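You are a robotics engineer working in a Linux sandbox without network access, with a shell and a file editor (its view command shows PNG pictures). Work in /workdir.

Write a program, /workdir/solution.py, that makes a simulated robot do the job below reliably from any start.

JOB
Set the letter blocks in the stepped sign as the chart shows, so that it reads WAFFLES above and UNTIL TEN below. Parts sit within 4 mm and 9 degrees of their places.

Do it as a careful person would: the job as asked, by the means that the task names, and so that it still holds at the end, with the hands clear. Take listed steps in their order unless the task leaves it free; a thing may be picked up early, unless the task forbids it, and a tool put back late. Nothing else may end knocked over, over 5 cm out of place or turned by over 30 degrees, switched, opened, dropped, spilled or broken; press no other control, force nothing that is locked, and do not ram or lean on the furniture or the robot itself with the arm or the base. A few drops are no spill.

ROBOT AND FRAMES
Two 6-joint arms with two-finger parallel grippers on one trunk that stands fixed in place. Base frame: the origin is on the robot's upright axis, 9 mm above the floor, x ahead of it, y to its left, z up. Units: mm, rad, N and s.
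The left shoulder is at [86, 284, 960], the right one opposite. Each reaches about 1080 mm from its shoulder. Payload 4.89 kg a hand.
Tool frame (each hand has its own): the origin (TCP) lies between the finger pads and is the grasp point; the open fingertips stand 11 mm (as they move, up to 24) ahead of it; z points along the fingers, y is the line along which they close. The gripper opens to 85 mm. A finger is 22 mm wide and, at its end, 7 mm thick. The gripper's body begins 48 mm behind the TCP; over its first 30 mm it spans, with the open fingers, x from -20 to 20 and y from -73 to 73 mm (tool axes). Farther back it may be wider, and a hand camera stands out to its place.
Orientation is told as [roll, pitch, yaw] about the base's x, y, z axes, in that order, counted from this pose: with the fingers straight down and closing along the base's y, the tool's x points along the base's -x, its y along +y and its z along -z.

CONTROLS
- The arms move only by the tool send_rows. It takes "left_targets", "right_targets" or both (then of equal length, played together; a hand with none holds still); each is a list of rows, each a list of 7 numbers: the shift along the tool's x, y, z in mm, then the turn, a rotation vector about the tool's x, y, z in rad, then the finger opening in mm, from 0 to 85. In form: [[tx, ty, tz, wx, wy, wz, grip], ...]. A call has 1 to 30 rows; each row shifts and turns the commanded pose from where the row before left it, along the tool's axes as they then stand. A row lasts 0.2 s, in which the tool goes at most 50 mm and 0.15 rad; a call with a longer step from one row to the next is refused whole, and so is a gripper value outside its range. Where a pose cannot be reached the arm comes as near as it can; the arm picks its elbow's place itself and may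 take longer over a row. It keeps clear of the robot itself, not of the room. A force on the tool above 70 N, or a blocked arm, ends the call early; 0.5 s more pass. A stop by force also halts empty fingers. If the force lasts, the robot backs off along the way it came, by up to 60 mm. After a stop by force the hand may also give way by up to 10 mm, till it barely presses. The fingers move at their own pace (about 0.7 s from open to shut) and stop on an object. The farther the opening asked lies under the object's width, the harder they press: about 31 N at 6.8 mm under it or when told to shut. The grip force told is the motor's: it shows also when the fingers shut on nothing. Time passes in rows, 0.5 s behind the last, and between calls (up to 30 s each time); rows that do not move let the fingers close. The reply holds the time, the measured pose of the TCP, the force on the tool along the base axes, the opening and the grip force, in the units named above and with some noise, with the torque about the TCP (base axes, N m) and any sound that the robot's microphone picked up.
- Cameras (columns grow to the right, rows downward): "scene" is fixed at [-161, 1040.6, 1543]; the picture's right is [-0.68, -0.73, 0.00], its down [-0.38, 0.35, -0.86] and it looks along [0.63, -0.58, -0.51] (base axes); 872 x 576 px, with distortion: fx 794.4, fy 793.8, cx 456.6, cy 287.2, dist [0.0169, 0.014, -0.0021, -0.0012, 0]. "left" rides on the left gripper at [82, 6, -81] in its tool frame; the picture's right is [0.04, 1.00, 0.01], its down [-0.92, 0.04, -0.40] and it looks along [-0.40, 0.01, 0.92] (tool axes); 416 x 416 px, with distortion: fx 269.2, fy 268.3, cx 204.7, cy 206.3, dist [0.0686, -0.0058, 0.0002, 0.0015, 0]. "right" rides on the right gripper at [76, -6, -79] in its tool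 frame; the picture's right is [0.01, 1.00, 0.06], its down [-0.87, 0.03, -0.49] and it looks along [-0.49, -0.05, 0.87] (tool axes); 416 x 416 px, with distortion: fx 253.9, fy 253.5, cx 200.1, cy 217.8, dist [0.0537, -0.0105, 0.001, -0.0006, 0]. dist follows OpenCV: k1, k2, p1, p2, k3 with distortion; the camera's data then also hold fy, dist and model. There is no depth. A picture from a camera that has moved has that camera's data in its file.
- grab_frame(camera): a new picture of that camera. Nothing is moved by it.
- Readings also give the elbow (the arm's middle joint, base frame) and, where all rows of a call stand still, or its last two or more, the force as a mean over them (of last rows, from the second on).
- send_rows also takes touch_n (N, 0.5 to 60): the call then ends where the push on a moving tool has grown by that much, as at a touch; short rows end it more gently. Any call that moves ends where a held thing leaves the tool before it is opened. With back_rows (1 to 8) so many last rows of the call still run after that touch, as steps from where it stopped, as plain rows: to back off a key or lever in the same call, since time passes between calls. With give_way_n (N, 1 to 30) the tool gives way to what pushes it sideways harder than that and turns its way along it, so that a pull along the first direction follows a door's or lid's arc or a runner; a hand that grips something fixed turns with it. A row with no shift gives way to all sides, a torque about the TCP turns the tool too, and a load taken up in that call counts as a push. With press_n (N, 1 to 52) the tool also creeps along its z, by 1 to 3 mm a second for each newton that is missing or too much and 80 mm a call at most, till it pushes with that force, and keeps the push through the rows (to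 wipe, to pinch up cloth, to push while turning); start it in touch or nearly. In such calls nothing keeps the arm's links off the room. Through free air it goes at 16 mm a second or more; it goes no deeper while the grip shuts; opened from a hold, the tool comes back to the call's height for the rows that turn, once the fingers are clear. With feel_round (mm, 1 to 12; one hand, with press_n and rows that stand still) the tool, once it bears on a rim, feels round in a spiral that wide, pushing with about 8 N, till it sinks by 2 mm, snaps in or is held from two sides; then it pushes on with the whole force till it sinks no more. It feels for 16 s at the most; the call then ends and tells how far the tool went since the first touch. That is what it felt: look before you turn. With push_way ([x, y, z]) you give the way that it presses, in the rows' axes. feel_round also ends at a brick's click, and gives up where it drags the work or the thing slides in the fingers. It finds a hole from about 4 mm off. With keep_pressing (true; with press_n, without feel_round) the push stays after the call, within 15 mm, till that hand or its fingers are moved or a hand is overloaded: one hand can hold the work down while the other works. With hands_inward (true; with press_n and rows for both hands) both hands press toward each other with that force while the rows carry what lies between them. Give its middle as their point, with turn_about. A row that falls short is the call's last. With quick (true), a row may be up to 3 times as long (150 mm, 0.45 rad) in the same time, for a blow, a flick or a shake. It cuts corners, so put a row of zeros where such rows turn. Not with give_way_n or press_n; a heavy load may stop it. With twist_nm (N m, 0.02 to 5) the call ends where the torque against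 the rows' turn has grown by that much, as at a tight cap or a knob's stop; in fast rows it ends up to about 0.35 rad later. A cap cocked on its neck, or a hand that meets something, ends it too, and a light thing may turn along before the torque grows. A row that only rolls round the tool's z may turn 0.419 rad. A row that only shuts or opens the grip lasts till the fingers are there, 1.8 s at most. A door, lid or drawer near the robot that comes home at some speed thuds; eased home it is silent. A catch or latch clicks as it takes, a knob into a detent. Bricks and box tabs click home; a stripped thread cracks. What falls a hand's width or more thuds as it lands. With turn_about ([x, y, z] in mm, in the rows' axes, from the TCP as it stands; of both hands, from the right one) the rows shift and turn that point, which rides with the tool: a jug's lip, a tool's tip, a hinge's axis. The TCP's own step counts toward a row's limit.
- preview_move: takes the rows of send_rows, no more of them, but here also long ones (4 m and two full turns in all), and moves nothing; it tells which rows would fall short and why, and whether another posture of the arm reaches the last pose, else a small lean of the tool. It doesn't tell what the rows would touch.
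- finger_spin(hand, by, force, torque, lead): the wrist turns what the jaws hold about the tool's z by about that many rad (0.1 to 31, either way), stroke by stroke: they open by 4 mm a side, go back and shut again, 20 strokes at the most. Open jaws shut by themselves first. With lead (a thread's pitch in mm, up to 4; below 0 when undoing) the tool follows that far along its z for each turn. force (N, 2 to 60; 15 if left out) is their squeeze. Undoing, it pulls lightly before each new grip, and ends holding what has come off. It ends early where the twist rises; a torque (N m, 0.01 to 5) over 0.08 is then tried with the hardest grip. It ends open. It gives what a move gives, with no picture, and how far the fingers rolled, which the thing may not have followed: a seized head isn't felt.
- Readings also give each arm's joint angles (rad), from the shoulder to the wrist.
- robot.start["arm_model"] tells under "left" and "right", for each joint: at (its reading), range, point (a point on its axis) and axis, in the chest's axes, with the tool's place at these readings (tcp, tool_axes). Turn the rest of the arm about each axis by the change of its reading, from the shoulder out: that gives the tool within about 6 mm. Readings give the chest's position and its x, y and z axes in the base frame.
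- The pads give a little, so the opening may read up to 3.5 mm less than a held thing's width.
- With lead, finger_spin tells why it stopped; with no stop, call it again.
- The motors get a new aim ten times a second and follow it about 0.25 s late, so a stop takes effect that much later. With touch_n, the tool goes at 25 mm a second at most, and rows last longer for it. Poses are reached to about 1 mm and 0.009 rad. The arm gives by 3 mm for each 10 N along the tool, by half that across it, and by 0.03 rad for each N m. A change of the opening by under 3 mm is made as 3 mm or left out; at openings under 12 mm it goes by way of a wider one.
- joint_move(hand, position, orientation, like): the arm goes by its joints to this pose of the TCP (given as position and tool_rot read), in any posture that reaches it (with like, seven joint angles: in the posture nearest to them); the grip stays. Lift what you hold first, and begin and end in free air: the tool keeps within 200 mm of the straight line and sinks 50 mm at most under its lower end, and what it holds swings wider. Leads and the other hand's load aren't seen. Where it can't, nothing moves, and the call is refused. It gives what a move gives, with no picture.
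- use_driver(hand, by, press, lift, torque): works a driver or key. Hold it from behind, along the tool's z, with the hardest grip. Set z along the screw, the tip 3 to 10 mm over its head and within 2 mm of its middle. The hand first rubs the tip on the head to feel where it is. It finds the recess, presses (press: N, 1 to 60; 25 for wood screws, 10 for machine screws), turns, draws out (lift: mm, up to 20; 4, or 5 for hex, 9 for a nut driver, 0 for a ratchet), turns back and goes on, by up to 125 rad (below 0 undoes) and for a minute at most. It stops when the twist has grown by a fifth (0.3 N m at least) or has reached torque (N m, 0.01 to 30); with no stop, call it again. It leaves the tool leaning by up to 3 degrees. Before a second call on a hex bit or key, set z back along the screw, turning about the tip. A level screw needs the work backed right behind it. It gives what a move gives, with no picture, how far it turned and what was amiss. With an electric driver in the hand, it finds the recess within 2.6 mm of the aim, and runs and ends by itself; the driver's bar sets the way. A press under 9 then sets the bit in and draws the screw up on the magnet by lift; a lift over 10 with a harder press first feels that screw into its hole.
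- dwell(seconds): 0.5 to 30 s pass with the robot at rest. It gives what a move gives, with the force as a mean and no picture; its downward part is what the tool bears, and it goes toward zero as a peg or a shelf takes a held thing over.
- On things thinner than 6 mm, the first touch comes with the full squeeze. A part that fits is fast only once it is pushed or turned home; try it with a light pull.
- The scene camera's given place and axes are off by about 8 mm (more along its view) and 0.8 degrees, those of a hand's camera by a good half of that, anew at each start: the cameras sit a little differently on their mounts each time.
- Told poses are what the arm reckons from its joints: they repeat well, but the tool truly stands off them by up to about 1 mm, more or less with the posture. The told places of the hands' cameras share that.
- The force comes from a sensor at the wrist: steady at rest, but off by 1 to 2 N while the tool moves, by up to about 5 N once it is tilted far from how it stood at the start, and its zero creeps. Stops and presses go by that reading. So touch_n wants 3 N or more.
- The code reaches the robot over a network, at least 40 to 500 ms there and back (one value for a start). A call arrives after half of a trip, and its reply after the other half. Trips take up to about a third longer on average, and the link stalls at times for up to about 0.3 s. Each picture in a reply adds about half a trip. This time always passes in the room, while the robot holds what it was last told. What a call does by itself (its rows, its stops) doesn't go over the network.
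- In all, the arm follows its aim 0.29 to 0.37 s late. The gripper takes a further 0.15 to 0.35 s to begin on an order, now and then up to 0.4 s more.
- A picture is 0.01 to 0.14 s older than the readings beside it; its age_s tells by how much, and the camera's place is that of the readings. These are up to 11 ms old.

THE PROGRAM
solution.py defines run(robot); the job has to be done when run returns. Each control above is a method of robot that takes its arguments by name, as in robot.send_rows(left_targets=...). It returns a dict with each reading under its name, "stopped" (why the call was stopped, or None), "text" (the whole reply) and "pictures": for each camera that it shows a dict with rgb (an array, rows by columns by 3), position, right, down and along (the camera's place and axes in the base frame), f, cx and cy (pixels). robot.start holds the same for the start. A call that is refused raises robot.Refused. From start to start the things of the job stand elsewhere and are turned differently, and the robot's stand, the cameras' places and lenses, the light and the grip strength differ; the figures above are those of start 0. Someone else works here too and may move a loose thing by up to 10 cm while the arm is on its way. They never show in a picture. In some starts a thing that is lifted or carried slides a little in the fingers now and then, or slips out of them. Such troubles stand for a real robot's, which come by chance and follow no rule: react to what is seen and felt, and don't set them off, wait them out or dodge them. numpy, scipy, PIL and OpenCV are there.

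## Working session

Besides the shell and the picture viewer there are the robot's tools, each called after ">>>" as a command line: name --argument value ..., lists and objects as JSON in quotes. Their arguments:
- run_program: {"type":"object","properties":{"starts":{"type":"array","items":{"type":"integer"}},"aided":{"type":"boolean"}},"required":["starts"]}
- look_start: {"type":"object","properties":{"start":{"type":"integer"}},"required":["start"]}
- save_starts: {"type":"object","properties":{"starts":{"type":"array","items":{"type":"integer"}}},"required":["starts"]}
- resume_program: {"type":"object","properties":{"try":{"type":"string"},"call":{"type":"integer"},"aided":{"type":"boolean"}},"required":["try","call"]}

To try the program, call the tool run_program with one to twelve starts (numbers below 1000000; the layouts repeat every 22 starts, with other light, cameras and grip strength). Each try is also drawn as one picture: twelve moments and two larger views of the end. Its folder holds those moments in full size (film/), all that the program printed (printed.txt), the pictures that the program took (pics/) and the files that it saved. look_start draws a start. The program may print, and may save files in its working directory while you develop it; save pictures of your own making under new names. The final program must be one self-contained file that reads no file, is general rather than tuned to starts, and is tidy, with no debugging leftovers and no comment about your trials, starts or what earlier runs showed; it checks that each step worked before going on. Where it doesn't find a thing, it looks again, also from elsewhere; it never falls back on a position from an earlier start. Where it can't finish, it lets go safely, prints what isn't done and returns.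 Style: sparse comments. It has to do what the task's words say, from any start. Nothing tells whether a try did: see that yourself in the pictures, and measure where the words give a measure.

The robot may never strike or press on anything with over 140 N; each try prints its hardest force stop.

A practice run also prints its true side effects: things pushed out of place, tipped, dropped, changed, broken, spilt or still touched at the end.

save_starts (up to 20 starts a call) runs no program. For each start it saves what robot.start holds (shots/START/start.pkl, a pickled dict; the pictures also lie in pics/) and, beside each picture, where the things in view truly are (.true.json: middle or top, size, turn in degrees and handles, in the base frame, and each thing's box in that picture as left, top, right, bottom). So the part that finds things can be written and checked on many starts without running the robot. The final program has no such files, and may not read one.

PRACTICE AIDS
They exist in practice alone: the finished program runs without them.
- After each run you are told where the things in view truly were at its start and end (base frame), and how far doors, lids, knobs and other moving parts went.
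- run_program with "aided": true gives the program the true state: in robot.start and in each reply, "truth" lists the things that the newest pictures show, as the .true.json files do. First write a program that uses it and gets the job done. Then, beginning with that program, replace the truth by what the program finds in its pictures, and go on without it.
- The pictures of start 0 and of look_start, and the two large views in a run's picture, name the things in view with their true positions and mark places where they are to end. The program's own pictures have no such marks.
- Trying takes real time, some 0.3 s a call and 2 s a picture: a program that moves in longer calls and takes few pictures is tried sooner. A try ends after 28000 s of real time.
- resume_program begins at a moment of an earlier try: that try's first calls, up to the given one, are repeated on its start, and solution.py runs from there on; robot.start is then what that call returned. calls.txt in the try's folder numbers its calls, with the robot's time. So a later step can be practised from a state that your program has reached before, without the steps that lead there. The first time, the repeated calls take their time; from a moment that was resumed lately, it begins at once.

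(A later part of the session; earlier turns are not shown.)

>>> run_program --starts '[120,121,122,123,124,125,126,127,128,129,130,131]' --aided true

```text
start 120: the program did not end by itself; ended at 620 s after 250 calls; force stops 0; side effects: none; picture: runs/020_start120/film.png
truly, at the start (base frame, mm): stepped sign middle [799.0, 102.0, 770.0], turned 24.0 degrees; letter n block middle [925.0, 260.0, 763.0], turned 129.0 degrees; letter f block middle [664.0, 362.0, 763.0], turned -137.0 degrees; letter s block middle [732.0, 442.0, 763.0], turned 7.0 degrees; letter f block middle [624.0, 184.0, 763.0], turned -32.0 degrees; letter l block middle [848.0, 438.0, 763.0], turned -167.0 degrees; letter w block middle [950.0, 392.0, 763.0], turned -143.0 degrees; letter t block middle [785.0, -41.0, 763.0], turned 114.0 degrees; letter t block middle [924.0, 331.0, 763.0], turned 53.0 degrees; letter a block middle [847.0, -455.0, 763.0], turned 88.0 degrees; letter n block middle [751.0, -174.0, 763.0], turned 77.0 degrees; letter l block middle [830.0, -44.0, 763.0], turned 112.0 degrees; letter e block middle [705.0, -181.0, 763.0], turned 70.0 degrees; letter i block middle [683.0, -447.0, 763.0], turned 4.0 degrees; letter u block middle [725.0, -104.0, 763.0], turned -133.0 degrees; letter e block middle [973.0, -313.0, 763.0], turned -9.0 degrees
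truly, at the end (base frame, mm): stepped sign middle [799.0, 102.0, 770.0], turned 24.0 degrees; letter n block middle [940.0, 136.0, 777.0], turned 24.0 degrees; letter f block middle [664.0, 362.0, 763.0], turned -137.0 degrees; letter s block middle [732.0, 442.0, 763.0], turned 7.0 degrees; letter f block middle [624.0, 184.0, 763.0], turned -32.0 degrees; letter l block middle [810.0, 78.0, 777.0], turned 24.0 degrees; letter w block middle [950.0, 392.0, 763.0], turned -143.0 degrees; letter t block middle [875.0, 106.0, 777.0], turned 24.0 degrees; letter t block middle [745.0, 49.0, 777.0], turned 24.0 degrees; letter a block middle [847.0, -455.0, 763.0], turned 88.0 degrees; letter n block middle [713.0, 35.0, 777.0], turned 24.0 degrees; letter l block middle [830.0, -44.0, 763.0], turned 112.0 degrees; letter e block middle [907.0, 122.0, 777.0], turned 24.0 degrees; letter i block middle [777.0, 64.0, 777.0], turned 24.0 degrees; letter u block middle [679.0, 20.0, 777.0], turned 23.0 degrees; letter e block middle [973.0, -313.0, 763.0], turned -9.0 degrees
#132 Setback: t arrive (stopped in row 10 (left hand): the held thing left the tool)

start 121: the program did not end by itself; ended at 245 s after 78 calls; force stops 0; side effects: none; picture: runs/020_start121/film.png
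truly, at the start (base frame, mm): stepped sign middle [844.0, 198.0, 771.0], turned -74.0 degrees; letter n block middle [913.0, 432.0, 764.0], turned -166.0 degrees; letter f block middle [918.0, 361.0, 764.0], turned 100.0 degrees; letter s block middle [748.0, 141.0, 764.0], turned -15.0 degrees; letter f block middle [937.0, 281.0, 764.0], turned 139.0 degrees; letter l block middle [694.0, 254.0, 764.0], turned -144.0 degrees; letter w block middle [610.0, 271.0, 764.0], turned -59.0 degrees; letter t block middle [740.0, 202.0, 764.0], turned -102.0 degrees; letter t block middle [704.0, 311.0, 764.0], turned 1.0 degrees; letter a block middle [758.0, -292.0, 764.0], turned 84.0 degrees; letter n block middle [1025.0, -201.0, 764.0], turned -175.0 degrees; letter l block middle [974.0, 106.0, 764.0], turned -63.0 degrees; letter e block middle [637.0, 203.0, 764.0], turned -104.0 degrees; letter i block middle [710.0, 60.0, 764.0], turned 108.0 degrees; letter u block middle [780.0, -90.0, 770.0], turned -63.0 degrees; letter e block middle [765.0, 60.0, 764.0], turned 103.0 degrees
truly, at the end (base frame, mm): stepped sign middle [844.0, 198.0, 771.0], turned -74.0 degrees; letter n block middle [913.0, 432.0, 764.0], turned -166.0 degrees; letter f block middle [918.0, 361.0, 764.0], turned 100.0 degrees; letter s block middle [748.0, 141.0, 764.0], turned -15.0 degrees; letter f block middle [937.0, 281.0, 764.0], turned 139.0 degrees; letter l block middle [694.0, 254.0, 764.0], turned -144.0 degrees; letter w block middle [610.0, 271.0, 764.0], turned -59.0 degrees; letter t block middle [740.0, 202.0, 764.0], turned -102.0 degrees; letter t block middle [704.0, 311.0, 764.0], turned 1.0 degrees; letter a block middle [758.0, -292.0, 764.0], turned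 84.0 degrees; letter n block middle [1025.0, -201.0, 764.0], turned -175.0 degrees; letter l block middle [974.0, 106.0, 764.0], turned -63.0 degrees; letter e block middle [637.0, 203.0, 764.0], turned -104.0 degrees; letter i block middle [710.0, 60.0, 764.0], turned 108.0 degrees; letter u block middle [780.0, -90.0, 770.0], turned -63.0 degrees; letter e block middle [765.0, 60.0, 764.0], turned 103.0 degrees
#31 While looking: w 11 (right hand): the arm was blocked (forearm on something outside))
#32 While looking: ow 2 (right hand): the arm was blocked (forearm on something outside))
#37 While looking: w 16 (right hand): the arm was blocked (forearm on something outside))
#38 While looking: ow 3 (right hand): the arm was blocked (forearm on something outside))
#39 While looking: ow 3 (right hand): the arm was blocked (forearm on something outside))
#40 While looking: ow 2 (right hand): the arm was blocked (forearm on something outside))
#55 While looking: d did not arrive (stopped in row 13 (right hand): the arm was blocked)
#56 While looking: ow 3 (right hand): the arm was blocked (forearm on something outside))
#57 While looking: ow 2 (right hand): the arm was blocked (forearm on something outside))
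#58 While looking: ow 2 (right hand): the arm was blocked (forearm on something outside))
#67 While looking: d did not arrive (stopped in row 12 (right hand): the arm was blocked)
#68 While looking: ow 2 (right hand): the arm was blocked (forearm on something outside))
#77 While looking: d did not arrive (stopped in row 18 (right hand): the arm was blocked)
#78 While looking: nd did not arrive (stopped in row 2 (right hand): the arm was blocked)

start 122: the program did not end by itself; ended at 219 s after 73 calls; force stops 0; side effects: none; picture: runs/020_start122/film.png
truly, at the start (base frame, mm): stepped sign middle [848.0, 47.0, 769.0], turned -87.0 degrees; letter n block middle [901.0, 470.0, 762.0], turned -129.0 degrees; letter f block middle [628.0, 11.0, 762.0], turned 87.0 degrees; letter s block middle [939.0, 227.0, 762.0], turned -121.0 degrees; letter f block middle [667.0, 127.0, 762.0], turned -157.0 degrees; letter l block middle [728.0, -35.0, 762.0], turned 38.0 degrees; letter w block middle [659.0, 340.0, 762.0], turned 178.0 degrees; letter t block middle [687.0, 467.0, 762.0], turned -169.0 degrees; letter t block middle [939.0, 300.0, 762.0], turned -61.0 degrees; letter a block middle [680.0, -436.0, 762.0], turned 115.0 degrees; letter n block middle [618.0, -266.0, 762.0], turned -159.0 degrees; letter l block middle [757.0, 69.0, 762.0], turned 113.0 degrees; letter e block middle [1043.0, -193.0, 762.0], turned -31.0 degrees; letter i block middle [926.0, 61.0, 762.0], turned 114.0 degrees; letter u block middle [699.0, -75.0, 762.0], turned 1.0 degrees; letter e block middle [921.0, -289.0, 762.0], turned 69.0 degrees
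truly, at the end (base frame, mm): stepped sign middle [848.0, 47.0, 769.0], turned -87.0 degrees; letter n block middle [901.0, 470.0, 762.0], turned -129.0 degrees; letter f block middle [628.0, 11.0, 762.0], turned 87.0 degrees; letter s block middle [939.0, 227.0, 762.0], turned -121.0 degrees; letter f block middle [667.0, 127.0, 762.0], turned -157.0 degrees; letter l block middle [728.0, -35.0, 762.0], turned 38.0 degrees; letter w block middle [659.0, 340.0, 762.0], turned 178.0 degrees; letter t block middle [687.0, 467.0, 762.0], turned -169.0 degrees; letter t block middle [939.0, 300.0, 762.0], turned -61.0 degrees; letter a block middle [680.0, -436.0, 762.0], turned 115.0 degrees; letter n block middle [618.0, -266.0, 762.0], turned -159.0 degrees; letter l block middle [757.0, 69.0, 762.0], turned 113.0 degrees; letter e block middle [1043.0, -193.0, 762.0], turned -31.0 degrees; letter i block middle [926.0, 61.0, 762.0], turned 114.0 degrees; letter u block middle [699.0, -75.0, 762.0], turned 1.0 degrees; letter e block middle [921.0, -289.0, 762.0], turned 69.0 degrees

start 123: the program ran to its end; ended at 4143 s after 1834 calls; force stops 0; side effects: none; picture: runs/020_start123/film.png
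truly, at the start (base frame, mm): stepped sign middle [885.0, 32.0, 762.0], turned 4.0 degrees; letter n block middle [912.0, 133.0, 755.0], turned 27.0 degrees; letter f block middle [765.0, 164.0, 755.0], turned -14.0 degrees; letter s block middle [785.0, 590.0, 755.0], turned -10.0 degrees; letter f block middle [832.0, 127.0, 755.0], turned 54.0 degrees; letter l block middle [922.0, 259.0, 755.0], turned -46.0 degrees; letter w block middle [751.0, 244.0, 755.0], turned 137.0 degrees; letter t block middle [949.0, 213.0, 755.0], turned -128.0 degrees; letter t block middle [859.0, 213.0, 755.0], turned 61.0 degrees; letter a block middle [748.0, -105.0, 755.0], turned 69.0 degrees; letter n block middle [1048.0, -340.0, 755.0], turned 148.0 degrees; letter l block middle [803.0, -334.0, 755.0], turned 77.0 degrees; letter e block middle [948.0, -48.0, 755.0], turned -24.0 degrees; letter i block middle [1019.0, -210.0, 755.0], turned 57.0 degrees; letter u block middle [884.0, -329.0, 755.0], turned -33.0 degrees; letter e block middle [878.0, -62.0, 755.0], turned 157.0 degrees
truly, at the end (base frame, mm): stepped sign middle [853.0, -46.0, 762.0], turned 19.0 degrees; letter n block middle [1004.0, -23.0, 769.0], turned 19.0 degrees; letter f block middle [809.0, -33.0, 805.0], turned 19.0 degrees; letter s block middle [950.0, 17.0, 805.0], turned 19.0 degrees; letter f block middle [844.0, -20.0, 805.0], turned 19.0 degrees; letter l block middle [862.0, -72.0, 769.0], turned 19.0 degrees; letter w block middle [733.0, -59.0, 805.0], turned 19.0 degrees; letter t block middle [791.0, -97.0, 769.0], turned 19.0 degrees; letter t block middle [933.0, -48.0, 769.0], turned 19.0 degrees; letter a block middle [774.0, -44.0, 805.0], turned 19.0 degrees; letter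 n block middle [756.0, -109.0, 769.0], turned 19.0 degrees; letter l block middle [879.0, -8.0, 805.0], turned 19.0 degrees; letter e block middle [968.0, -35.0, 769.0], turned 19.0 degrees; letter i block middle [827.0, -85.0, 769.0], turned 19.0 degrees; letter u block middle [721.0, -122.0, 769.0], turned 19.0 degrees; letter e block middle [915.0, 4.0, 805.0], turned 19.0 degrees
re it was
#1457 Setback: the sign is no longer where it was
#1465 Setback: the sign is no longer where it was
#1473 Setback: the sign is no longer where it was
#1481 Setback: the sign is no longer where it was
#1489 Setback: the sign is no longer where it was
#1497 Setback: the sign is no longer where it was
#1505 Setback: the sign is no longer where it was
#1513 Setback: the sign is no longer where it was
#1521 Setback: the sign is no longer where it was
#1529 Setback: the sign is no longer where it was
#1537 Setback: the sign is no longer where it was
#1545 Setback: the sign is no longer where it was
#1553 Setback: the sign is no longer where it was
#1561 Setback: the sign is no longer where it was
#1569 Setback: the sign is no longer where it was
#1577 Setback: the sign is no longer where it was
#1585 Setback: the sign is no longer where it was
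#1593 Setback: the sign is no longer where it was
#1601 Setback: the sign is no longer where it was
#1609 Setback: the sign is no longer where it was
#1617 Setback: the sign is no longer where it was
#1625 Setback: the sign is no longer where it was
#1633 Setback: the sign is no longer where it was
#1641 Setback: the sign is no longer where it was
#1649 Setback: the sign is no longer where it was
#1657 Setback: the sign is no longer where it was
#1665 Setback: the sign is no longer where it was
#1673 Setback: the sign is no longer where it was
#1681 Setback: the sign is no longer where it was
#1689 Setback: the sign is no longer where it was
#1697 Setback: the sign is no longer where it was
#1705 Setback: the sign is no longer where it was
#1713 Setback: the sign is no longer where it was
#1721 Setback: the sign is no longer where it was
#1729 Setback: the sign is no longer where it was
#1737 Setback: the sign is no longer where it was
#1745 Setback: the sign is no longer where it was
#1753 Setback: the sign is no longer where it was
#1761 Setback: the sign is no longer where it was
#1769 Setback: the sign is no longer where it was
#1777 Setback: the sign is no longer where it was
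#1785 Setback: the sign is no longer where it was
#1793 Setback: the sign is no longer where it was
#1801 Setback: the sign is no longer where it was
#1809 Setback: the sign is no longer where it was
#1817 Setback: the sign is no longer where it was
#1825 Setback: the sign is no longer where it was
#1833 Setback: the sign is no longer where it was
#1834 open (12), np.int64(8), np.int64(1), np.int64(2), np.int64(6), np.int64(3)] cpu 537

start 124: the program did not end by itself; ended at 433 s after 163 calls; force stops 0; side effects: none; picture: runs/020_start124/film.png
truly, at the start (base frame, mm): stepped sign middle [911.0, 76.0, 768.0], turned -97.0 degrees; letter n block middle [904.0, 301.0, 761.0], turned 64.0 degrees; letter f block middle [932.0, 512.0, 761.0], turned 12.0 degrees; letter s block middle [642.0, 531.0, 761.0], turned 1.0 degrees; letter f block middle [916.0, 349.0, 761.0], turned 1.0 degrees; letter l block middle [741.0, 246.0, 761.0], turned 45.0 degrees; letter w block middle [682.0, 152.0, 761.0], turned 23.0 degrees; letter t block middle [758.0, 506.0, 752.0], turned 43.0 degrees; letter t block middle [759.0, 189.0, 761.0], turned 65.0 degrees; letter a block middle [647.0, -257.0, 761.0], turned 120.0 degrees; letter n block middle [639.0, -174.0, 761.0], turned -115.0 degrees; letter l block middle [770.0, 126.0, 761.0], turned 118.0 degrees; letter e block middle [799.0, -13.0, 761.0], turned 136.0 degrees; letter i block middle [644.0, 60.0, 761.0], turned -117.0 degrees; letter u block middle [1033.0, -166.0, 761.0], turned 15.0 degrees; letter e block middle [921.0, -140.0, 761.0], turned 174.0 degrees
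truly, at the end (base frame, mm): stepped sign middle [911.0, 76.0, 768.0], turned -97.0 degrees; letter n block middle [904.0, 301.0, 761.0], turned 64.0 degrees; letter f block middle [932.0, 512.0, 761.0], turned 12.0 degrees; letter s block middle [642.0, 531.0, 761.0], turned 1.0 degrees; letter f block middle [916.0, 349.0, 761.0], turned 1.0 degrees; letter l block middle [741.0, 246.0, 761.0], turned 45.0 degrees; letter w block middle [682.0, 152.0, 761.0], turned 23.0 degrees; letter t block middle [758.0, 506.0, 752.0], turned 43.0 degrees; letter t block middle [875.0, 4.0, 775.0], turned -97.0 degrees; letter a block middle [647.0, -257.0, 761.0], turned 120.0 degrees; letter n block middle [639.0, -174.0, 761.0], turned -115.0 degrees; letter l block middle [770.0, 126.0, 761.0], turned 118.0 degrees; letter e block middle [777.0, -36.0, 743.0], turned 136.0 degrees; letter i block middle [644.0, 60.0, 761.0], turned -117.0 degrees; letter u block middle [1033.0, -166.0, 761.0], turned 15.0 degrees; letter e block middle [921.0, -140.0, 761.0], turned 174.0 degrees
#117 Setback: t arrive (stopped in row 3 (right hand): the held thing left the tool)

start 125: the program ran to its end; ended at 714 s after 299 calls; force stops 0; side effects: none; picture: runs/020_start125/film.png
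truly, at the start (base frame, mm): stepped sign middle [725.0, 273.0, 770.0], turned -51.0 degrees; letter n block middle [538.0, 523.0, 763.0], turned -153.0 degrees; letter f block middle [570.0, 451.0, 763.0], turned -27.0 degrees; letter s block middle [804.0, 688.0, 763.0], turned -173.0 degrees; letter f block middle [902.0, 426.0, 763.0], turned 65.0 degrees; letter l block middle [708.0, 697.0, 763.0], turned -4.0 degrees; letter w block middle [896.0, 591.0, 763.0], turned -48.0 degrees; letter t block middle [527.0, 568.0, 763.0], turned 64.0 degrees; letter t block middle [872.0, 358.0, 763.0], turned -168.0 degrees; letter a block middle [914.0, 273.0, 763.0], turned -180.0 degrees; letter n block middle [870.0, 84.0, 763.0], turned -145.0 degrees; letter l block middle [729.0, -118.0, 763.0], turned 137.0 degrees; letter e block middle [695.0, 14.0, 763.0], turned 170.0 degrees; letter i block middle [942.0, 214.0, 763.0], turned -51.0 degrees; letter u block middle [879.0, -213.0, 763.0], turned 86.0 degrees; letter e block middle [1040.0, 6.0, 763.0], turned -104.0 degrees
truly, at the end (base frame, mm): stepped sign middle [725.0, 273.0, 770.0], turned -51.0 degrees; letter n block middle [638.0, 339.0, 776.0], turned -51.0 degrees; letter f block middle [745.0, 290.0, 810.0], turned -51.0 degrees; letter s block middle [813.0, 208.0, 810.0], turned -51.0 degrees; letter f block middle [723.0, 316.0, 810.0], turned -51.0 degrees; letter l block middle [705.0, 256.0, 776.0], turned -51.0 degrees; letter w block middle [678.0, 371.0, 810.0], turned -51.0 degrees; letter t block middle [660.0, 311.0, 776.0], turned -51.0 degrees; letter t block middle [750.0, 202.0, 776.0], turned -51.0 degrees; letter a block middle [700.0, 345.0, 810.0], turned -51.0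 degrees; letter n block middle [795.0, 146.0, 776.0], turned -51.0 degrees; letter l block middle [768.0, 262.0, 810.0], turned -51.0 degrees; letter e block middle [773.0, 174.0, 776.0], turned -51.0 degrees; letter i block middle [683.0, 283.0, 776.0], turned -51.0 degrees; letter u block middle [615.0, 366.0, 776.0], turned -51.0 degrees; letter e block middle [791.0, 235.0, 810.0], turned -51.0 degrees
#299 open [] cpu 93

start 126: the program ran to its end; ended at 2318 s after 912 calls; force stops 0; side effects: none; picture: runs/020_start126/film.png
truly, at the start (base frame, mm): stepped sign middle [895.0, 195.0, 770.0], turned -83.0 degrees; letter n block middle [696.0, 226.0, 764.0], turned 20.0 degrees; letter f block middle [791.0, 133.0, 764.0], turned 39.0 degrees; letter s block middle [787.0, 624.0, 764.0], turned -173.0 degrees; letter f block middle [678.0, 362.0, 764.0], turned 40.0 degrees; letter l block middle [797.0, 214.0, 764.0], turned 49.0 degrees; letter w block middle [647.0, 469.0, 764.0], turned 147.0 degrees; letter t block middle [966.0, 501.0, 764.0], turned -72.0 degrees; letter t block middle [1003.0, 189.0, 764.0], turned -90.0 degrees; letter a block middle [768.0, -255.0, 764.0], turned -179.0 degrees; letter n block middle [715.0, -107.0, 764.0], turned -34.0 degrees; letter l block middle [741.0, -185.0, 764.0], turned -109.0 degrees; letter e block middle [840.0, -282.0, 764.0], turned -28.0 degrees; letter i block middle [838.0, 5.0, 764.0], turned 11.0 degrees; letter u block middle [761.0, 6.0, 764.0], turned 59.0 degrees; letter e block middle [805.0, 89.0, 764.0], turned 3.0 degrees
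truly, at the end (base frame, mm): stepped sign middle [895.0, 195.0, 770.0], turned -83.0 degrees; letter n block middle [886.0, 50.0, 777.0], turned -83.0 degrees; letter f block middle [921.0, 198.0, 810.0], turned -83.0 degrees; letter s block middle [934.0, 92.0, 810.0], turned -83.0 degrees; letter f block middle [917.0, 233.0, 810.0], turned -83.0 degrees; letter l block middle [869.0, 191.0, 777.0], turned -83.0 degrees; letter w block middle [908.0, 303.0, 810.0], turned -83.0 degrees; letter t block middle [742.0, 84.0, 764.0], turned -90.0 degrees; letter t block middle [1003.0, 189.0, 764.0], turned -90.0 degrees; letter a block middle [913.0, 268.0, 810.0], turned -83.0 degrees; letter n block middle [856.0, 297.0, 777.0], turned -83.0 degrees; letter l block middle [925.0, 162.0, 810.0], turned -83.0 degrees; letter e block middle [930.0, 127.0, 810.0], turned -83.0 degrees; letter i block middle [865.0, 226.0, 777.0], turned -83.0 degrees; letter u block middle [852.0, 332.0, 777.0], turned -83.0 degrees; letter e block middle [882.0, 86.0, 777.0], turned -83.0 degrees
truly, parts that move: lobby door handle turns from 0 (shut) to 45 (open) degrees: -0 at the start, -0 to -0 on the way, -0 at the end
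#135 Setback: a block is not where it was
#143 Setback: a block is not where it was
#151 Setback: a block is not where it was
#159 Setback: a block is not where it was
#167 Setback: a block is not where it was
#201 Setback: a block is not where it was
#209 Setback: a block is not where it was
#217 Setback: a block is not where it was
#225 Setback: a block is not where it was
#233 Setback: a block is not where it was
#241 Setback: a block is not where it was
#249 Setback: a block is not where it was
#257 Setback: a block is not where it was
#265 Setback: a block is not where it was
#273 Setback: a block is not where it was
#410 Setback: a block would not go into its pocket
#590 Setback: a block is not where it was
#651 Setback: a block is not where it was
#659 Setback: a block is not where it was
#667 Setback: a block is not where it was
#675 Setback: a block is not where it was
#683 Setback: a block is not where it was
#691 Setback: a block is not where it was
#699 Setback: a block is not where it was
#707 Setback: a block is not where it was
#715 Setback: a block is not where it was
#723 Setback: a block is not where it was
#731 Setback: a block is not where it was
#739 Setback: a block is not where it was
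#747 Setback: a block is not where it was
#912 open [np.int64(6), np.int64(2)] cpu 398

start 127: the program ran to its end; ended at 893 s after 335 calls; force stops 0; side effects: none; picture: runs/020_start127/film.png
truly, at the start (base frame, mm): stepped sign middle [846.0, -1.0, 761.0], turned -108.0 degrees; letter n block middle [715.0, 138.0, 755.0], turned 133.0 degrees; letter f block middle [819.0, 473.0, 755.0], turned -73.0 degrees; letter s block middle [694.0, 376.0, 755.0], turned -98.0 degrees; letter f block middle [765.0, -17.0, 755.0], turned -118.0 degrees; letter l block middle [928.0, -110.0, 755.0], turned -52.0 degrees; letter w block middle [762.0, 82.0, 755.0], turned -173.0 degrees; letter t block middle [933.0, 236.0, 755.0], turned -42.0 degrees; letter t block middle [652.0, 0.0, 755.0], turned -120.0 degrees; letter a block middle [726.0, -75.0, 755.0], turned -106.0 degrees; letter n block middle [805.0, -475.0, 755.0], turned -142.0 degrees; letter l block middle [711.0, 27.0, 755.0], turned -134.0 degrees; letter e block middle [634.0, -422.0, 755.0], turned 84.0 degrees; letter i block middle [748.0, -451.0, 755.0], turned -150.0 degrees; letter u block middle [703.0, -169.0, 755.0], turned -31.0 degrees; letter e block middle [644.0, -274.0, 755.0], turned 136.0 degrees
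truly, at the end (base frame, mm): stepped sign middle [846.0, -1.0, 761.0], turned -108.0 degrees; letter n block middle [853.0, 109.0, 768.0], turned -108.0 degrees; letter f block middle [871.0, -8.0, 801.0], turned -107.0 degrees; letter s block middle [838.0, -109.0, 801.0], turned -108.0 degrees; letter f block middle [881.0, 25.0, 801.0], turned -107.0 degrees; letter l block middle [860.0, -42.0, 801.0], turned -107.0 degrees; letter w block middle [903.0, 92.0, 801.0], turned -107.0 degrees; letter t block middle [800.0, -60.0, 768.0], turned -107.0 degrees; letter t block middle [843.0, 74.0, 768.0], turned -107.0 degrees; letter a block middle [892.0, 58.0, 801.0], turned -107.0 degrees; letter n block middle [778.0, -127.0, 768.0], turned -108.0 degrees; letter l block middle [821.0, 8.0, 768.0], turned -108.0 degrees; letter e block middle [849.0, -75.0, 801.0], turned -108.0 degrees; letter i block middle [831.0, 41.0, 768.0], turned -108.0 degrees; letter u block middle [864.0, 142.0, 768.0], turned -108.0 degrees; letter e block middle [789.0, -93.0, 768.0], turned -107.0 degrees
#175 Setback: a block is not where it was
#310 Setback: t arrive (stopped in row 14 (left hand): the held thing left the tool)
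#335 open [] cpu 123

start 128: the program ran to its end; ended at 698 s after 288 calls; force stops 0; side effects: none; picture: runs/020_start128/film.png
truly, at the start (base frame, mm): stepped sign middle [757.0, 318.0, 772.0], turned 16.0 degrees; letter n block middle [576.0, 408.0, 766.0], turned 143.0 degrees; letter f block middle [674.0, 691.0, 766.0], turned 138.0 degrees; letter s block middle [865.0, 544.0, 766.0], turned 81.0 degrees; letter f block middle [917.0, 490.0, 766.0], turned 147.0 degrees; letter l block middle [727.0, 667.0, 766.0], turned 139.0 degrees; letter w block middle [537.0, 536.0, 766.0], turned 45.0 degrees; letter t block middle [871.0, 466.0, 766.0], turned 65.0 degrees; letter t block middle [569.0, 462.0, 766.0], turned -85.0 degrees; letter a block middle [720.0, -176.0, 766.0], turned 98.0 degrees; letter n block middle [817.0, 135.0, 766.0], turned 16.0 degrees; letter l block middle [816.0, 246.0, 766.0], turned -93.0 degrees; letter e block middle [700.0, 196.0, 766.0], turned -46.0 degrees; letter i block middle [862.0, 184.0, 766.0], turned -160.0 degrees; letter u block middle [875.0, 270.0, 766.0], turned 153.0 degrees; letter e block middle [997.0, 50.0, 766.0], turned -113.0 degrees
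truly, at the end (base frame, mm): stepped sign middle [758.0, 319.0, 772.0], turned 16.0 degrees; letter n block middle [658.0, 260.0, 779.0], turned 17.0 degrees; letter f block middle [715.0, 335.0, 815.0], turned 17.0 degrees; letter s block middle [858.0, 376.0, 815.0], turned 17.0 degrees; letter f block middle [750.0, 345.0, 815.0], turned 17.0 degrees; letter l block middle [766.0, 293.0, 779.0], turned 17.0 degrees; letter w block middle [643.0, 313.0, 815.0], turned 16.0 degrees; letter t block middle [694.0, 271.0, 779.0], turned 16.0 degrees; letter t block middle [837.0, 313.0, 779.0], turned 16.0 degrees; letter a block middle [679.0, 323.0, 815.0], turned 16.0 degrees; letter n block middle [908.0, 335.0, 779.0], turned 17.0 degrees; letter l block middle [786.0, 356.0, 815.0], turned 16.0 degrees; letter e block middle [873.0, 324.0, 779.0], turned 17.0 degrees; letter i block middle [730.0, 282.0, 779.0], turned 17.0 degrees; letter u block middle [623.0, 250.0, 779.0], turned 16.0 degrees; letter e block middle [821.0, 365.0, 815.0], turned 17.0 degrees
#288 open [] cpu 94

start 129: the program ran to its end; ended at 779 s after 311 calls; force stops 0; side effects: none; picture: runs/020_start129/film.png
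truly, at the start (base frame, mm): stepped sign middle [667.0, 95.0, 773.0], turned 93.0 degrees; letter n block middle [854.0, 163.0, 767.0], turned -6.0 degrees; letter f block middle [661.0, 354.0, 767.0], turned 108.0 degrees; letter s block middle [805.0, 282.0, 767.0], turned 131.0 degrees; letter f block middle [604.0, 425.0, 767.0], turned -6.0 degrees; letter l block middle [892.0, 565.0, 767.0], turned 156.0 degrees; letter w block middle [648.0, 415.0, 767.0], turned 96.0 degrees; letter t block middle [759.0, 226.0, 767.0], turned -32.0 degrees; letter t block middle [887.0, 219.0, 767.0], turned 155.0 degrees; letter a block middle [867.0, 39.0, 767.0], turned 168.0 degrees; letter n block middle [927.0, 70.0, 767.0], turned 130.0 degrees; letter l block middle [681.0, -304.0, 767.0], turned -87.0 degrees; letter e block middle [812.0, 76.0, 767.0], turned 89.0 degrees; letter i block middle [933.0, -176.0, 767.0], turned 125.0 degrees; letter u block middle [1001.0, -272.0, 767.0], turned -153.0 degrees; letter e block middle [694.0, -164.0, 767.0], turned 6.0 degrees
truly, at the end (base frame, mm): stepped sign middle [667.0, 95.0, 773.0], turned 93.0 degrees; letter n block middle [699.0, -11.0, 780.0], turned 93.0 degrees; letter f block middle [642.0, 58.0, 814.0], turned 93.0 degrees; letter s block middle [635.0, 202.0, 814.0], turned 93.0 degrees; letter f block middle [641.0, 94.0, 814.0], turned 94.0 degrees; letter l block middle [694.0, 97.0, 780.0], turned 93.0 degrees; letter w block middle [646.0, -14.0, 814.0], turned 93.0 degrees; letter t block middle [697.0, 25.0, 780.0], turned 93.0 degrees; letter t block middle [690.0, 168.0, 780.0], turned 93.0 degrees; letter a block middle [644.0, 21.0, 814.0], turned 93.0 degrees; letter n block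 middle [686.0, 240.0, 780.0], turned 93.0 degrees; letter l block middle [639.0, 129.0, 814.0], turned 93.0 degrees; letter e block middle [688.0, 204.0, 780.0], turned 94.0 degrees; letter i block middle [696.0, 60.0, 780.0], turned 93.0 degrees; letter u block middle [702.0, -48.0, 780.0], turned 93.0 degrees; letter e block middle [637.0, 166.0, 814.0], turned 93.0 degrees
#311 open [] cpu 106

start 130: the program ran to its end; ended at 854 s after 309 calls; force stops 0; side effects: none; picture: runs/020_start130/film.png
truly, at the start (base frame, mm): stepped sign middle [923.0, 188.0, 762.0], turned 118.0 degrees; letter n block middle [736.0, 337.0, 756.0], turned -78.0 degrees; letter f block middle [573.0, 563.0, 756.0], turned -44.0 degrees; letter s block middle [766.0, 191.0, 756.0], turned -69.0 degrees; letter f block middle [975.0, 399.0, 756.0], turned 171.0 degrees; letter l block middle [710.0, 195.0, 756.0], turned -65.0 degrees; letter w block middle [927.0, 516.0, 756.0], turned -53.0 degrees; letter t block middle [915.0, 431.0, 756.0], turned 121.0 degrees; letter t block middle [890.0, 649.0, 756.0], turned -163.0 degrees; letter a block middle [731.0, 80.0, 756.0], turned 45.0 degrees; letter n block middle [760.0, 6.0, 756.0], turned -159.0 degrees; letter l block middle [837.0, 24.0, 756.0], turned -30.0 degrees; letter e block middle [726.0, -77.0, 756.0], turned 105.0 degrees; letter i block middle [766.0, 252.0, 756.0], turned 84.0 degrees; letter u block middle [862.0, -254.0, 756.0], turned 179.0 degrees; letter e block middle [954.0, -20.0, 756.0], turned 109.0 degrees
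truly, at the end (base frame, mm): stepped sign middle [923.0, 188.0, 762.0], turned 118.0 degrees; letter n block middle [881.0, 323.0, 769.0], turned 119.0 degrees; letter f block middle [917.0, 144.0, 802.0], turned 119.0 degrees; letter s block middle [851.0, 269.0, 802.0], turned 118.0 degrees; letter f block middle [900.0, 176.0, 802.0], turned 118.0 degrees; letter l block middle [946.0, 200.0, 769.0], turned 118.0 degrees; letter w block middle [950.0, 82.0, 802.0], turned 118.0 degrees; letter t block middle [913.0, 262.0, 769.0], turned 118.0 degrees; letter t block middle [979.0, 139.0, 769.0], turned 118.0 degrees; letter a block middle [934.0, 113.0, 802.0], turned 118.0 degrees; letter n block middle [995.0, 107.0, 769.0], turned 118.0 degrees; letter l block middle [885.0, 206.0, 802.0], turned 118.0 degrees; letter e block middle [897.0, 292.0, 769.0], turned 119.0 degrees; letter i block middle [963.0, 169.0, 769.0], turned 119.0 degrees; letter u block middle [1012.0, 76.0, 769.0], turned 119.0 degrees; letter e block middle [867.0, 237.0, 802.0], turned 119.0 degrees
#309 open [] cpu 83

start 131: the program ran to its end; ended at 3125 s after 1556 calls; force stops 0; side effects: none; picture: runs/020_start131/film.png
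truly, at the start (base frame, mm): stepped sign middle [898.0, 211.0, 773.0], turned -71.0 degrees; letter n block middle [589.0, 307.0, 767.0], turned 113.0 degrees; letter f block middle [733.0, 342.0, 767.0], turned 46.0 degrees; letter s block middle [848.0, 579.0, 767.0], turned 66.0 degrees; letter f block middle [768.0, 294.0, 767.0], turned -52.0 degrees; letter l block middle [746.0, 60.0, 767.0], turned -28.0 degrees; letter w block middle [571.0, 377.0, 767.0], turned -10.0 degrees; letter t block middle [668.0, 351.0, 767.0], turned -117.0 degrees; letter t block middle [716.0, 632.0, 767.0], turned -115.0 degrees; letter a block middle [596.0, 244.0, 767.0], turned -30.0 degrees; letter n block middle [645.0, -26.0, 767.0], turned 128.0 degrees; letter l block middle [791.0, 148.0, 767.0], turned 77.0 degrees; letter e block middle [1010.0, -131.0, 767.0], turned 14.0 degrees; letter i block middle [725.0, 198.0, 767.0], turned 32.0 degrees; letter u block middle [663.0, 196.0, 767.0], turned -95.0 degrees; letter e block middle [823.0, -271.0, 767.0], turned 27.0 degrees
truly, at the end (base frame, mm): stepped sign middle [898.0, 211.0, 773.0], turned -71.0 degrees; letter n block middle [919.0, 69.0, 780.0], turned -71.0 degrees; letter f block middle [912.0, 254.0, 814.0], turned -71.0 degrees; letter s block middle [957.0, 119.0, 814.0], turned -71.0 degrees; letter f block middle [924.0, 220.0, 814.0], turned -71.0 degrees; letter l block middle [935.0, 187.0, 814.0], turned -71.0 degrees; letter w block middle [889.0, 321.0, 814.0], turned -71.0 degrees; letter t block middle [897.0, 135.0, 780.0], turned -71.0 degrees; letter t block middle [851.0, 270.0, 780.0], turned -71.0 degrees; letter a block middle [901.0, 287.0, 814.0], turned -71.0 degrees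; letter n block middle [840.0, 304.0, 780.0], turned -71.0 degrees; letter l block middle [874.0, 203.0, 780.0], turned -71.0 degrees; letter e block middle [946.0, 153.0, 814.0], turned -71.0 degrees; letter i block middle [863.0, 236.0, 780.0], turned -71.0 degrees; letter u block middle [827.0, 338.0, 780.0], turned -71.0 degrees; letter e block middle [908.0, 103.0, 780.0], turned -71.0 degrees
re it was
#1163 Setback: the sign is no longer where it was
#1171 Setback: the sign is no longer where it was
#1179 Setback: the sign is no longer where it was
#1187 Setback: the sign is no longer where it was
#1195 Setback: the sign is no longer where it was
#1203 Setback: the sign is no longer where it was
#1211 Setback: the sign is no longer where it was
#1219 Setback: the sign is no longer where it was
#1227 Setback: the sign is no longer where it was
#1237 Setback: the sign is no longer where it was
#1247 Setback: the sign is no longer where it was
#1255 Setback: the sign is no longer where it was
#1263 Setback: the sign is no longer where it was
#1271 Setback: the sign is no longer where it was
#1279 Setback: the sign is no longer where it was
#1289 Setback: the sign is no longer where it was
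#1299 Setback: the sign is no longer where it was
#1307 Setback: the sign is no longer where it was
#1315 Setback: the sign is no longer where it was
#1323 Setback: the sign is no longer where it was
#1331 Setback: the sign is no longer where it was
#1339 Setback: the sign is no longer where it was
#1347 Setback: the sign is no longer where it was
#1355 Setback: the sign is no longer where it was
#1363 Setback: the sign is no longer where it was
#1371 Setback: the sign is no longer where it was
#1379 Setback: the sign is no longer where it was
#1387 Setback: the sign is no longer where it was
#1395 Setback: the sign is no longer where it was
#1403 Setback: the sign is no longer where it was
#1411 Setback: the sign is no longer where it was
#1419 Setback: the sign is no longer where it was
#1427 Setback: the sign is no longer where it was
#1437 Setback: the sign is no longer where it was
#1447 Setback: the sign is no longer where it was
#1455 Setback: the sign is no longer where it was
#1463 Setback: the sign is no longer where it was
#1471 Setback: the sign is no longer where it was
#1479 Setback: the sign is no longer where it was
#1489 Setback: the sign is no longer where it was
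#1499 Setback: the sign is no longer where it was
#1507 Setback: the sign is no longer where it was
#1515 Setback: the sign is no longer where it was
#1523 Setback: the sign is no longer where it was
#1531 Setback: the sign is no longer where it was
#1539 Setback: the sign is no longer where it was
#1547 Setback: the sign is no longer where it was
#1555 Setback: the sign is no longer where it was
#1556 open (10), np.int64(4), np.int64(9), np.int64(2), np.int64(1), np.int64(0)] cpu 306
```

```bash
cd /workdir; dmesg 2>/dev/null | tail -5; cat /sys/fs/cgroup/memory.events /sys/fs/cgroup/memory.peak 2>/dev/null; free -m; for n in 123 131; do echo == $n; head -c 3800 runs/020_start$n/log.txt | sed 's/suspects \[\[[^a-z]*\]\]/susp/g; s/held \[[^]]*\]/h/g' | cut -c1-260; done
```

```text
               total        used        free      shared  buff/cache   available
Mem:            3983         317        3687          13         203        3665
Swap:              0           0           0
== 123
cal [4, 4] [[884.64  31.93 732.08   0.07   0.99]
 [883.37  31.76 730.15   0.07   0.99]] susp 1 29 views ?AEEFFHLLMNNPSTTUW 
#68 N8 l c7.8 w12 t1 tw0.0 [888. 584.] see 1.7 0.01 0.95 h -0.001 0.79 cov 0 down 0.1 see 0.4 0.01 0.98 
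#80 N8 l c4.8 w12 t53 tw0.0 F see 0.6 0.00 1.00 h -0.001 0.66 sign 1.00 sign 0.86 in -1.5 [1. 3. 2.] 
#93 E7 l c2.1 w12 t38 tw0.0 F see 2.9 0.06 0.80 h -0.000 0.75 sign 0.95 sign 0.89 in 10.9 [ 1. -1.  1.] WORKED 11.0 h -0.001 0.85 sign 0.90 sign 0.85 in 11.2 [ 1. -1.  1.] WORKED 11.2 
!! #112 Setback: a block would not go into its pocket h 0.001 0.85 cov 0 down 0.4 see 0.9 0.00 0.92 sign 0.99 susp 2 
#146 E7 l c2.0 w12 t38 tw0.0 F see 0.4 0.00 0.92 h 0.000 0.65 sign 0.88 sign 0.91 in 2.9 [3. 0. 7.] WORKED 2.9 h 0.002 0.73 sign 0.92 sign 0.85 in 2.7 [ 3. -0.  7.] WORKED 2.7 
!! #167 Setback: a block would not go into its pocket h 0.001 0.62 cov 0 down 3.5 see 2.6 0.01 0.95 sign 0.98 susp 4 askew [862.  69. 803.] [-0.34 -0.21 -0.23 -0.25 -0.24 -0.23 -1.04 -0.08] [] 
#204 E7 l c2.0 w12 t38 tw0.0 F see 0.5 0.00 0.94 h 0.001 0.74 sign 0.91 sign 0.85 in 1.0 [ 3. -1.  4.] 
#219 T6 l c1.6 w12 t30 tw0.0 F see 3.7 0.01 0.99 h -0.001 0.74 sign 0.90 sign 0.88 in -0.7 [ 1. -1.  2.] 
#232 L4 l c0.4 w12 t8 tw0.0 F see 1.5 0.03 0.95 h -0.001 0.77 sign 1.00 sign 0.94 in -0.7 [ 4.  0. -0.] 
#245 T2 l c0.3 w12 t1 tw0.0 F see 1.3 0.02 0.93 h 0.002 0.90 sign 0.97 sign 0.90 in -1.0 [0. 0. 1.] sign 0.95 susp 1 
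#311 N1 r c4.7 w12 t38 tw0.0 [837. 218.] see 0.5 0.00 0.81 h -0.001 0.85 cov 0 down -0.6 see 1.4 0.02 0.97 
#322 N1 l c0.0 w12 t1 tw0.0 F see 2.8 0.01 0.95 h -0.002 0.82 sign 0.97 sign 0.94 in -1.7 [-0.  0. -0.] 
#336 U0 r c4.3 w12 t30 tw0.0 [837. 218.] see 1.0 0.01 0.95 h -0.002 0.78 cov 0 down -0.5 see 0.6 0.00 0.82 
#348 U0 l c0.0 w12 t1 tw0.0 F see 2.6 0.01 0.95 h -0.001 0.88 sign 0.97 sign 0.96 in -1.0 [3. 0. 2.] 
#362 NoneNone r c5.1 w32 t30 tw0.0 F see 0.5 0.00 1.00 h 0.000 0.94 cov 0 down 1.1 see 1.2 0.00 0.95 
#376 I3 l c0.0 w12 t1 tw0.0 F see 1.3 0.00 0.93 h 0.000 0.87 sign 0.94 sig
== 131
cal [4, 4] [[898.76 211.1  744.06   5.04   0.94]
 [897.23 211.13 744.71   5.04   0.94]] susp 3 askew [745.  58. 773.] [1.27 1.22 1.28 1.25 0.19 0.14 1.25 1.24] [0.75 0.76 0.75 0.75 0.75 0.76] 36 views ??AFFHILLMNNPSTTUW 
#83 N8 l c0.8 w11 t15 tw0.0 F see 0.7 0.09 0.73 h -0.002 0.80 sign 0.99 sign 0.91 in -0.2 [ 1. -2.  4.] 
#96 T6 l c0.0 w11 t1 tw0.0 F see 0.4 0.03 0.83 h -0.003 0.74 sign 0.99 sign 0.99 in -0.3 [ 0. -2.  4.] 
#109 L4 l c0.0 w11 t1 tw0.0 F see 0.9 0.04 0.90 h -0.004 0.72 sign 0.98 sign 0.98 in -0.7 [ 0. -2.  3.] 
#122 I3 l c0.0 w11 t1 tw0.0 F see 1.4 0.01 0.95 h -0.001 0.70 sign 0.98 sign 0.97 in -0.5 [ 1. -1.  4.] 
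#135 T2 l c0.0 w11 t1 tw0.0 F see 0.6 0.03 0.89 h -0.001 0.75 sign 0.96 sign 0.95 in -0.6 [-0. -1.  3.] 
#148 N1 l c0.0 w11 t1 tw0.0 F see 0.7 0.08 0.95 h 0.002 0.74 sign 0.95 sign 0.95 in 0.3 [ 0. -2.  5.] 
#161 U0 l c0.0 w11 t1 tw0.0 F see 1.2 0.02 0.86 h -0.001 0.74 sign 0.99 sign 0.95 in -0.3 [ 1. -1.  4.] 
#174 NoneNone l c3.7 w30 t30 tw0.0 F see 0.7 0.02 0.89 h -0.003 0.94 cov 0 down 0.0 see 0.7 0.00 0.81 
#188 E7 l c0.5 w11 t8 tw0.0 F see 0.5 0.02 0.81 h 0.001 0.76 sign 0.98 sign 0.89 in -0.1 [ 1. -1.  4.] 
#201 S15 l c1.2 w11 t23 tw0.0 F see 0.5 0.06 0.70 h 0.002 0.79 sign 0.90 sign 0.87 in -0.1 [ 4. -2.  3.] 
#214 L13 l c0.4 w11 t8 tw0.0 F see 0.6 0.00 0.95 h -0.000 0.72 sign 0.88 sign 0.91 in -0.4 [ 4. -2.  4.] 
#227 F12 l c0.1 w11 t1 tw0.0 F see 0.7 0.00 0.76 h -0.002 0.75 sign 0.86 sign 0.86 in -0.4 [ 1. -1.  3.] 
#240 F11 l c0.0 w11 t1 tw0.0 F see 0.7 0.00 0.95 h -0.002 0.82 sign 0.87 sign 0.72 in -0.4 [-1. -2.  5.] 
#253 A10 l c0.0 w11 t1 tw0.0 F see 0.8 0.03 0.95 h -0.001 0.70 sign 0.85 sign 0.88 in -0.4 [ 0. -1.  5.] 
#266 W9 l c0.0 w11 t1 tw0.0 F see 0.1 0.02 0.83 h -0.001 0.79 sign 0.89 sign 0.82 in -1.7 [-0. -1.  2.] 
#279 NoneNone r c3.6 w11 t23 tw0.0 F see 0.6 0.01 0.94 h -0.002 0.84 cov 0 down 0.5 see 0.8 0.00 0.94 
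#293 E14 l c1.0 w11 t15 tw0.0 F see 0.7 0.00 0.75 h 0.000 0.70 sign 0.79 sign 0.85 in -1.6 [ 1. -2.  1.] sign 0.67 
back UNII?I?NWAFFL?? 19 0.24/0.5/0.09 0.54/1.4/0.02 0.57/0.7/0.03 0.61/1.0/0.01 0.57/2.1/0.03 0.55/2.4/0.04 0.63/4.3/0.03 0.29/0.7/0.02 0.45/0.7/0.23 0.45/1.8/0.09 0.61/2.0/0.08 0.53/1.1/0.04 0.64/2.4/0.02 0.67/2.8/0.04 0.53/1.7/0.07 sign 0.57 susp 5 askew [90
!! #411 Setback: the sign is no longer where it was sign 0.30 
!! #420 Setback: the sign is no lo
```

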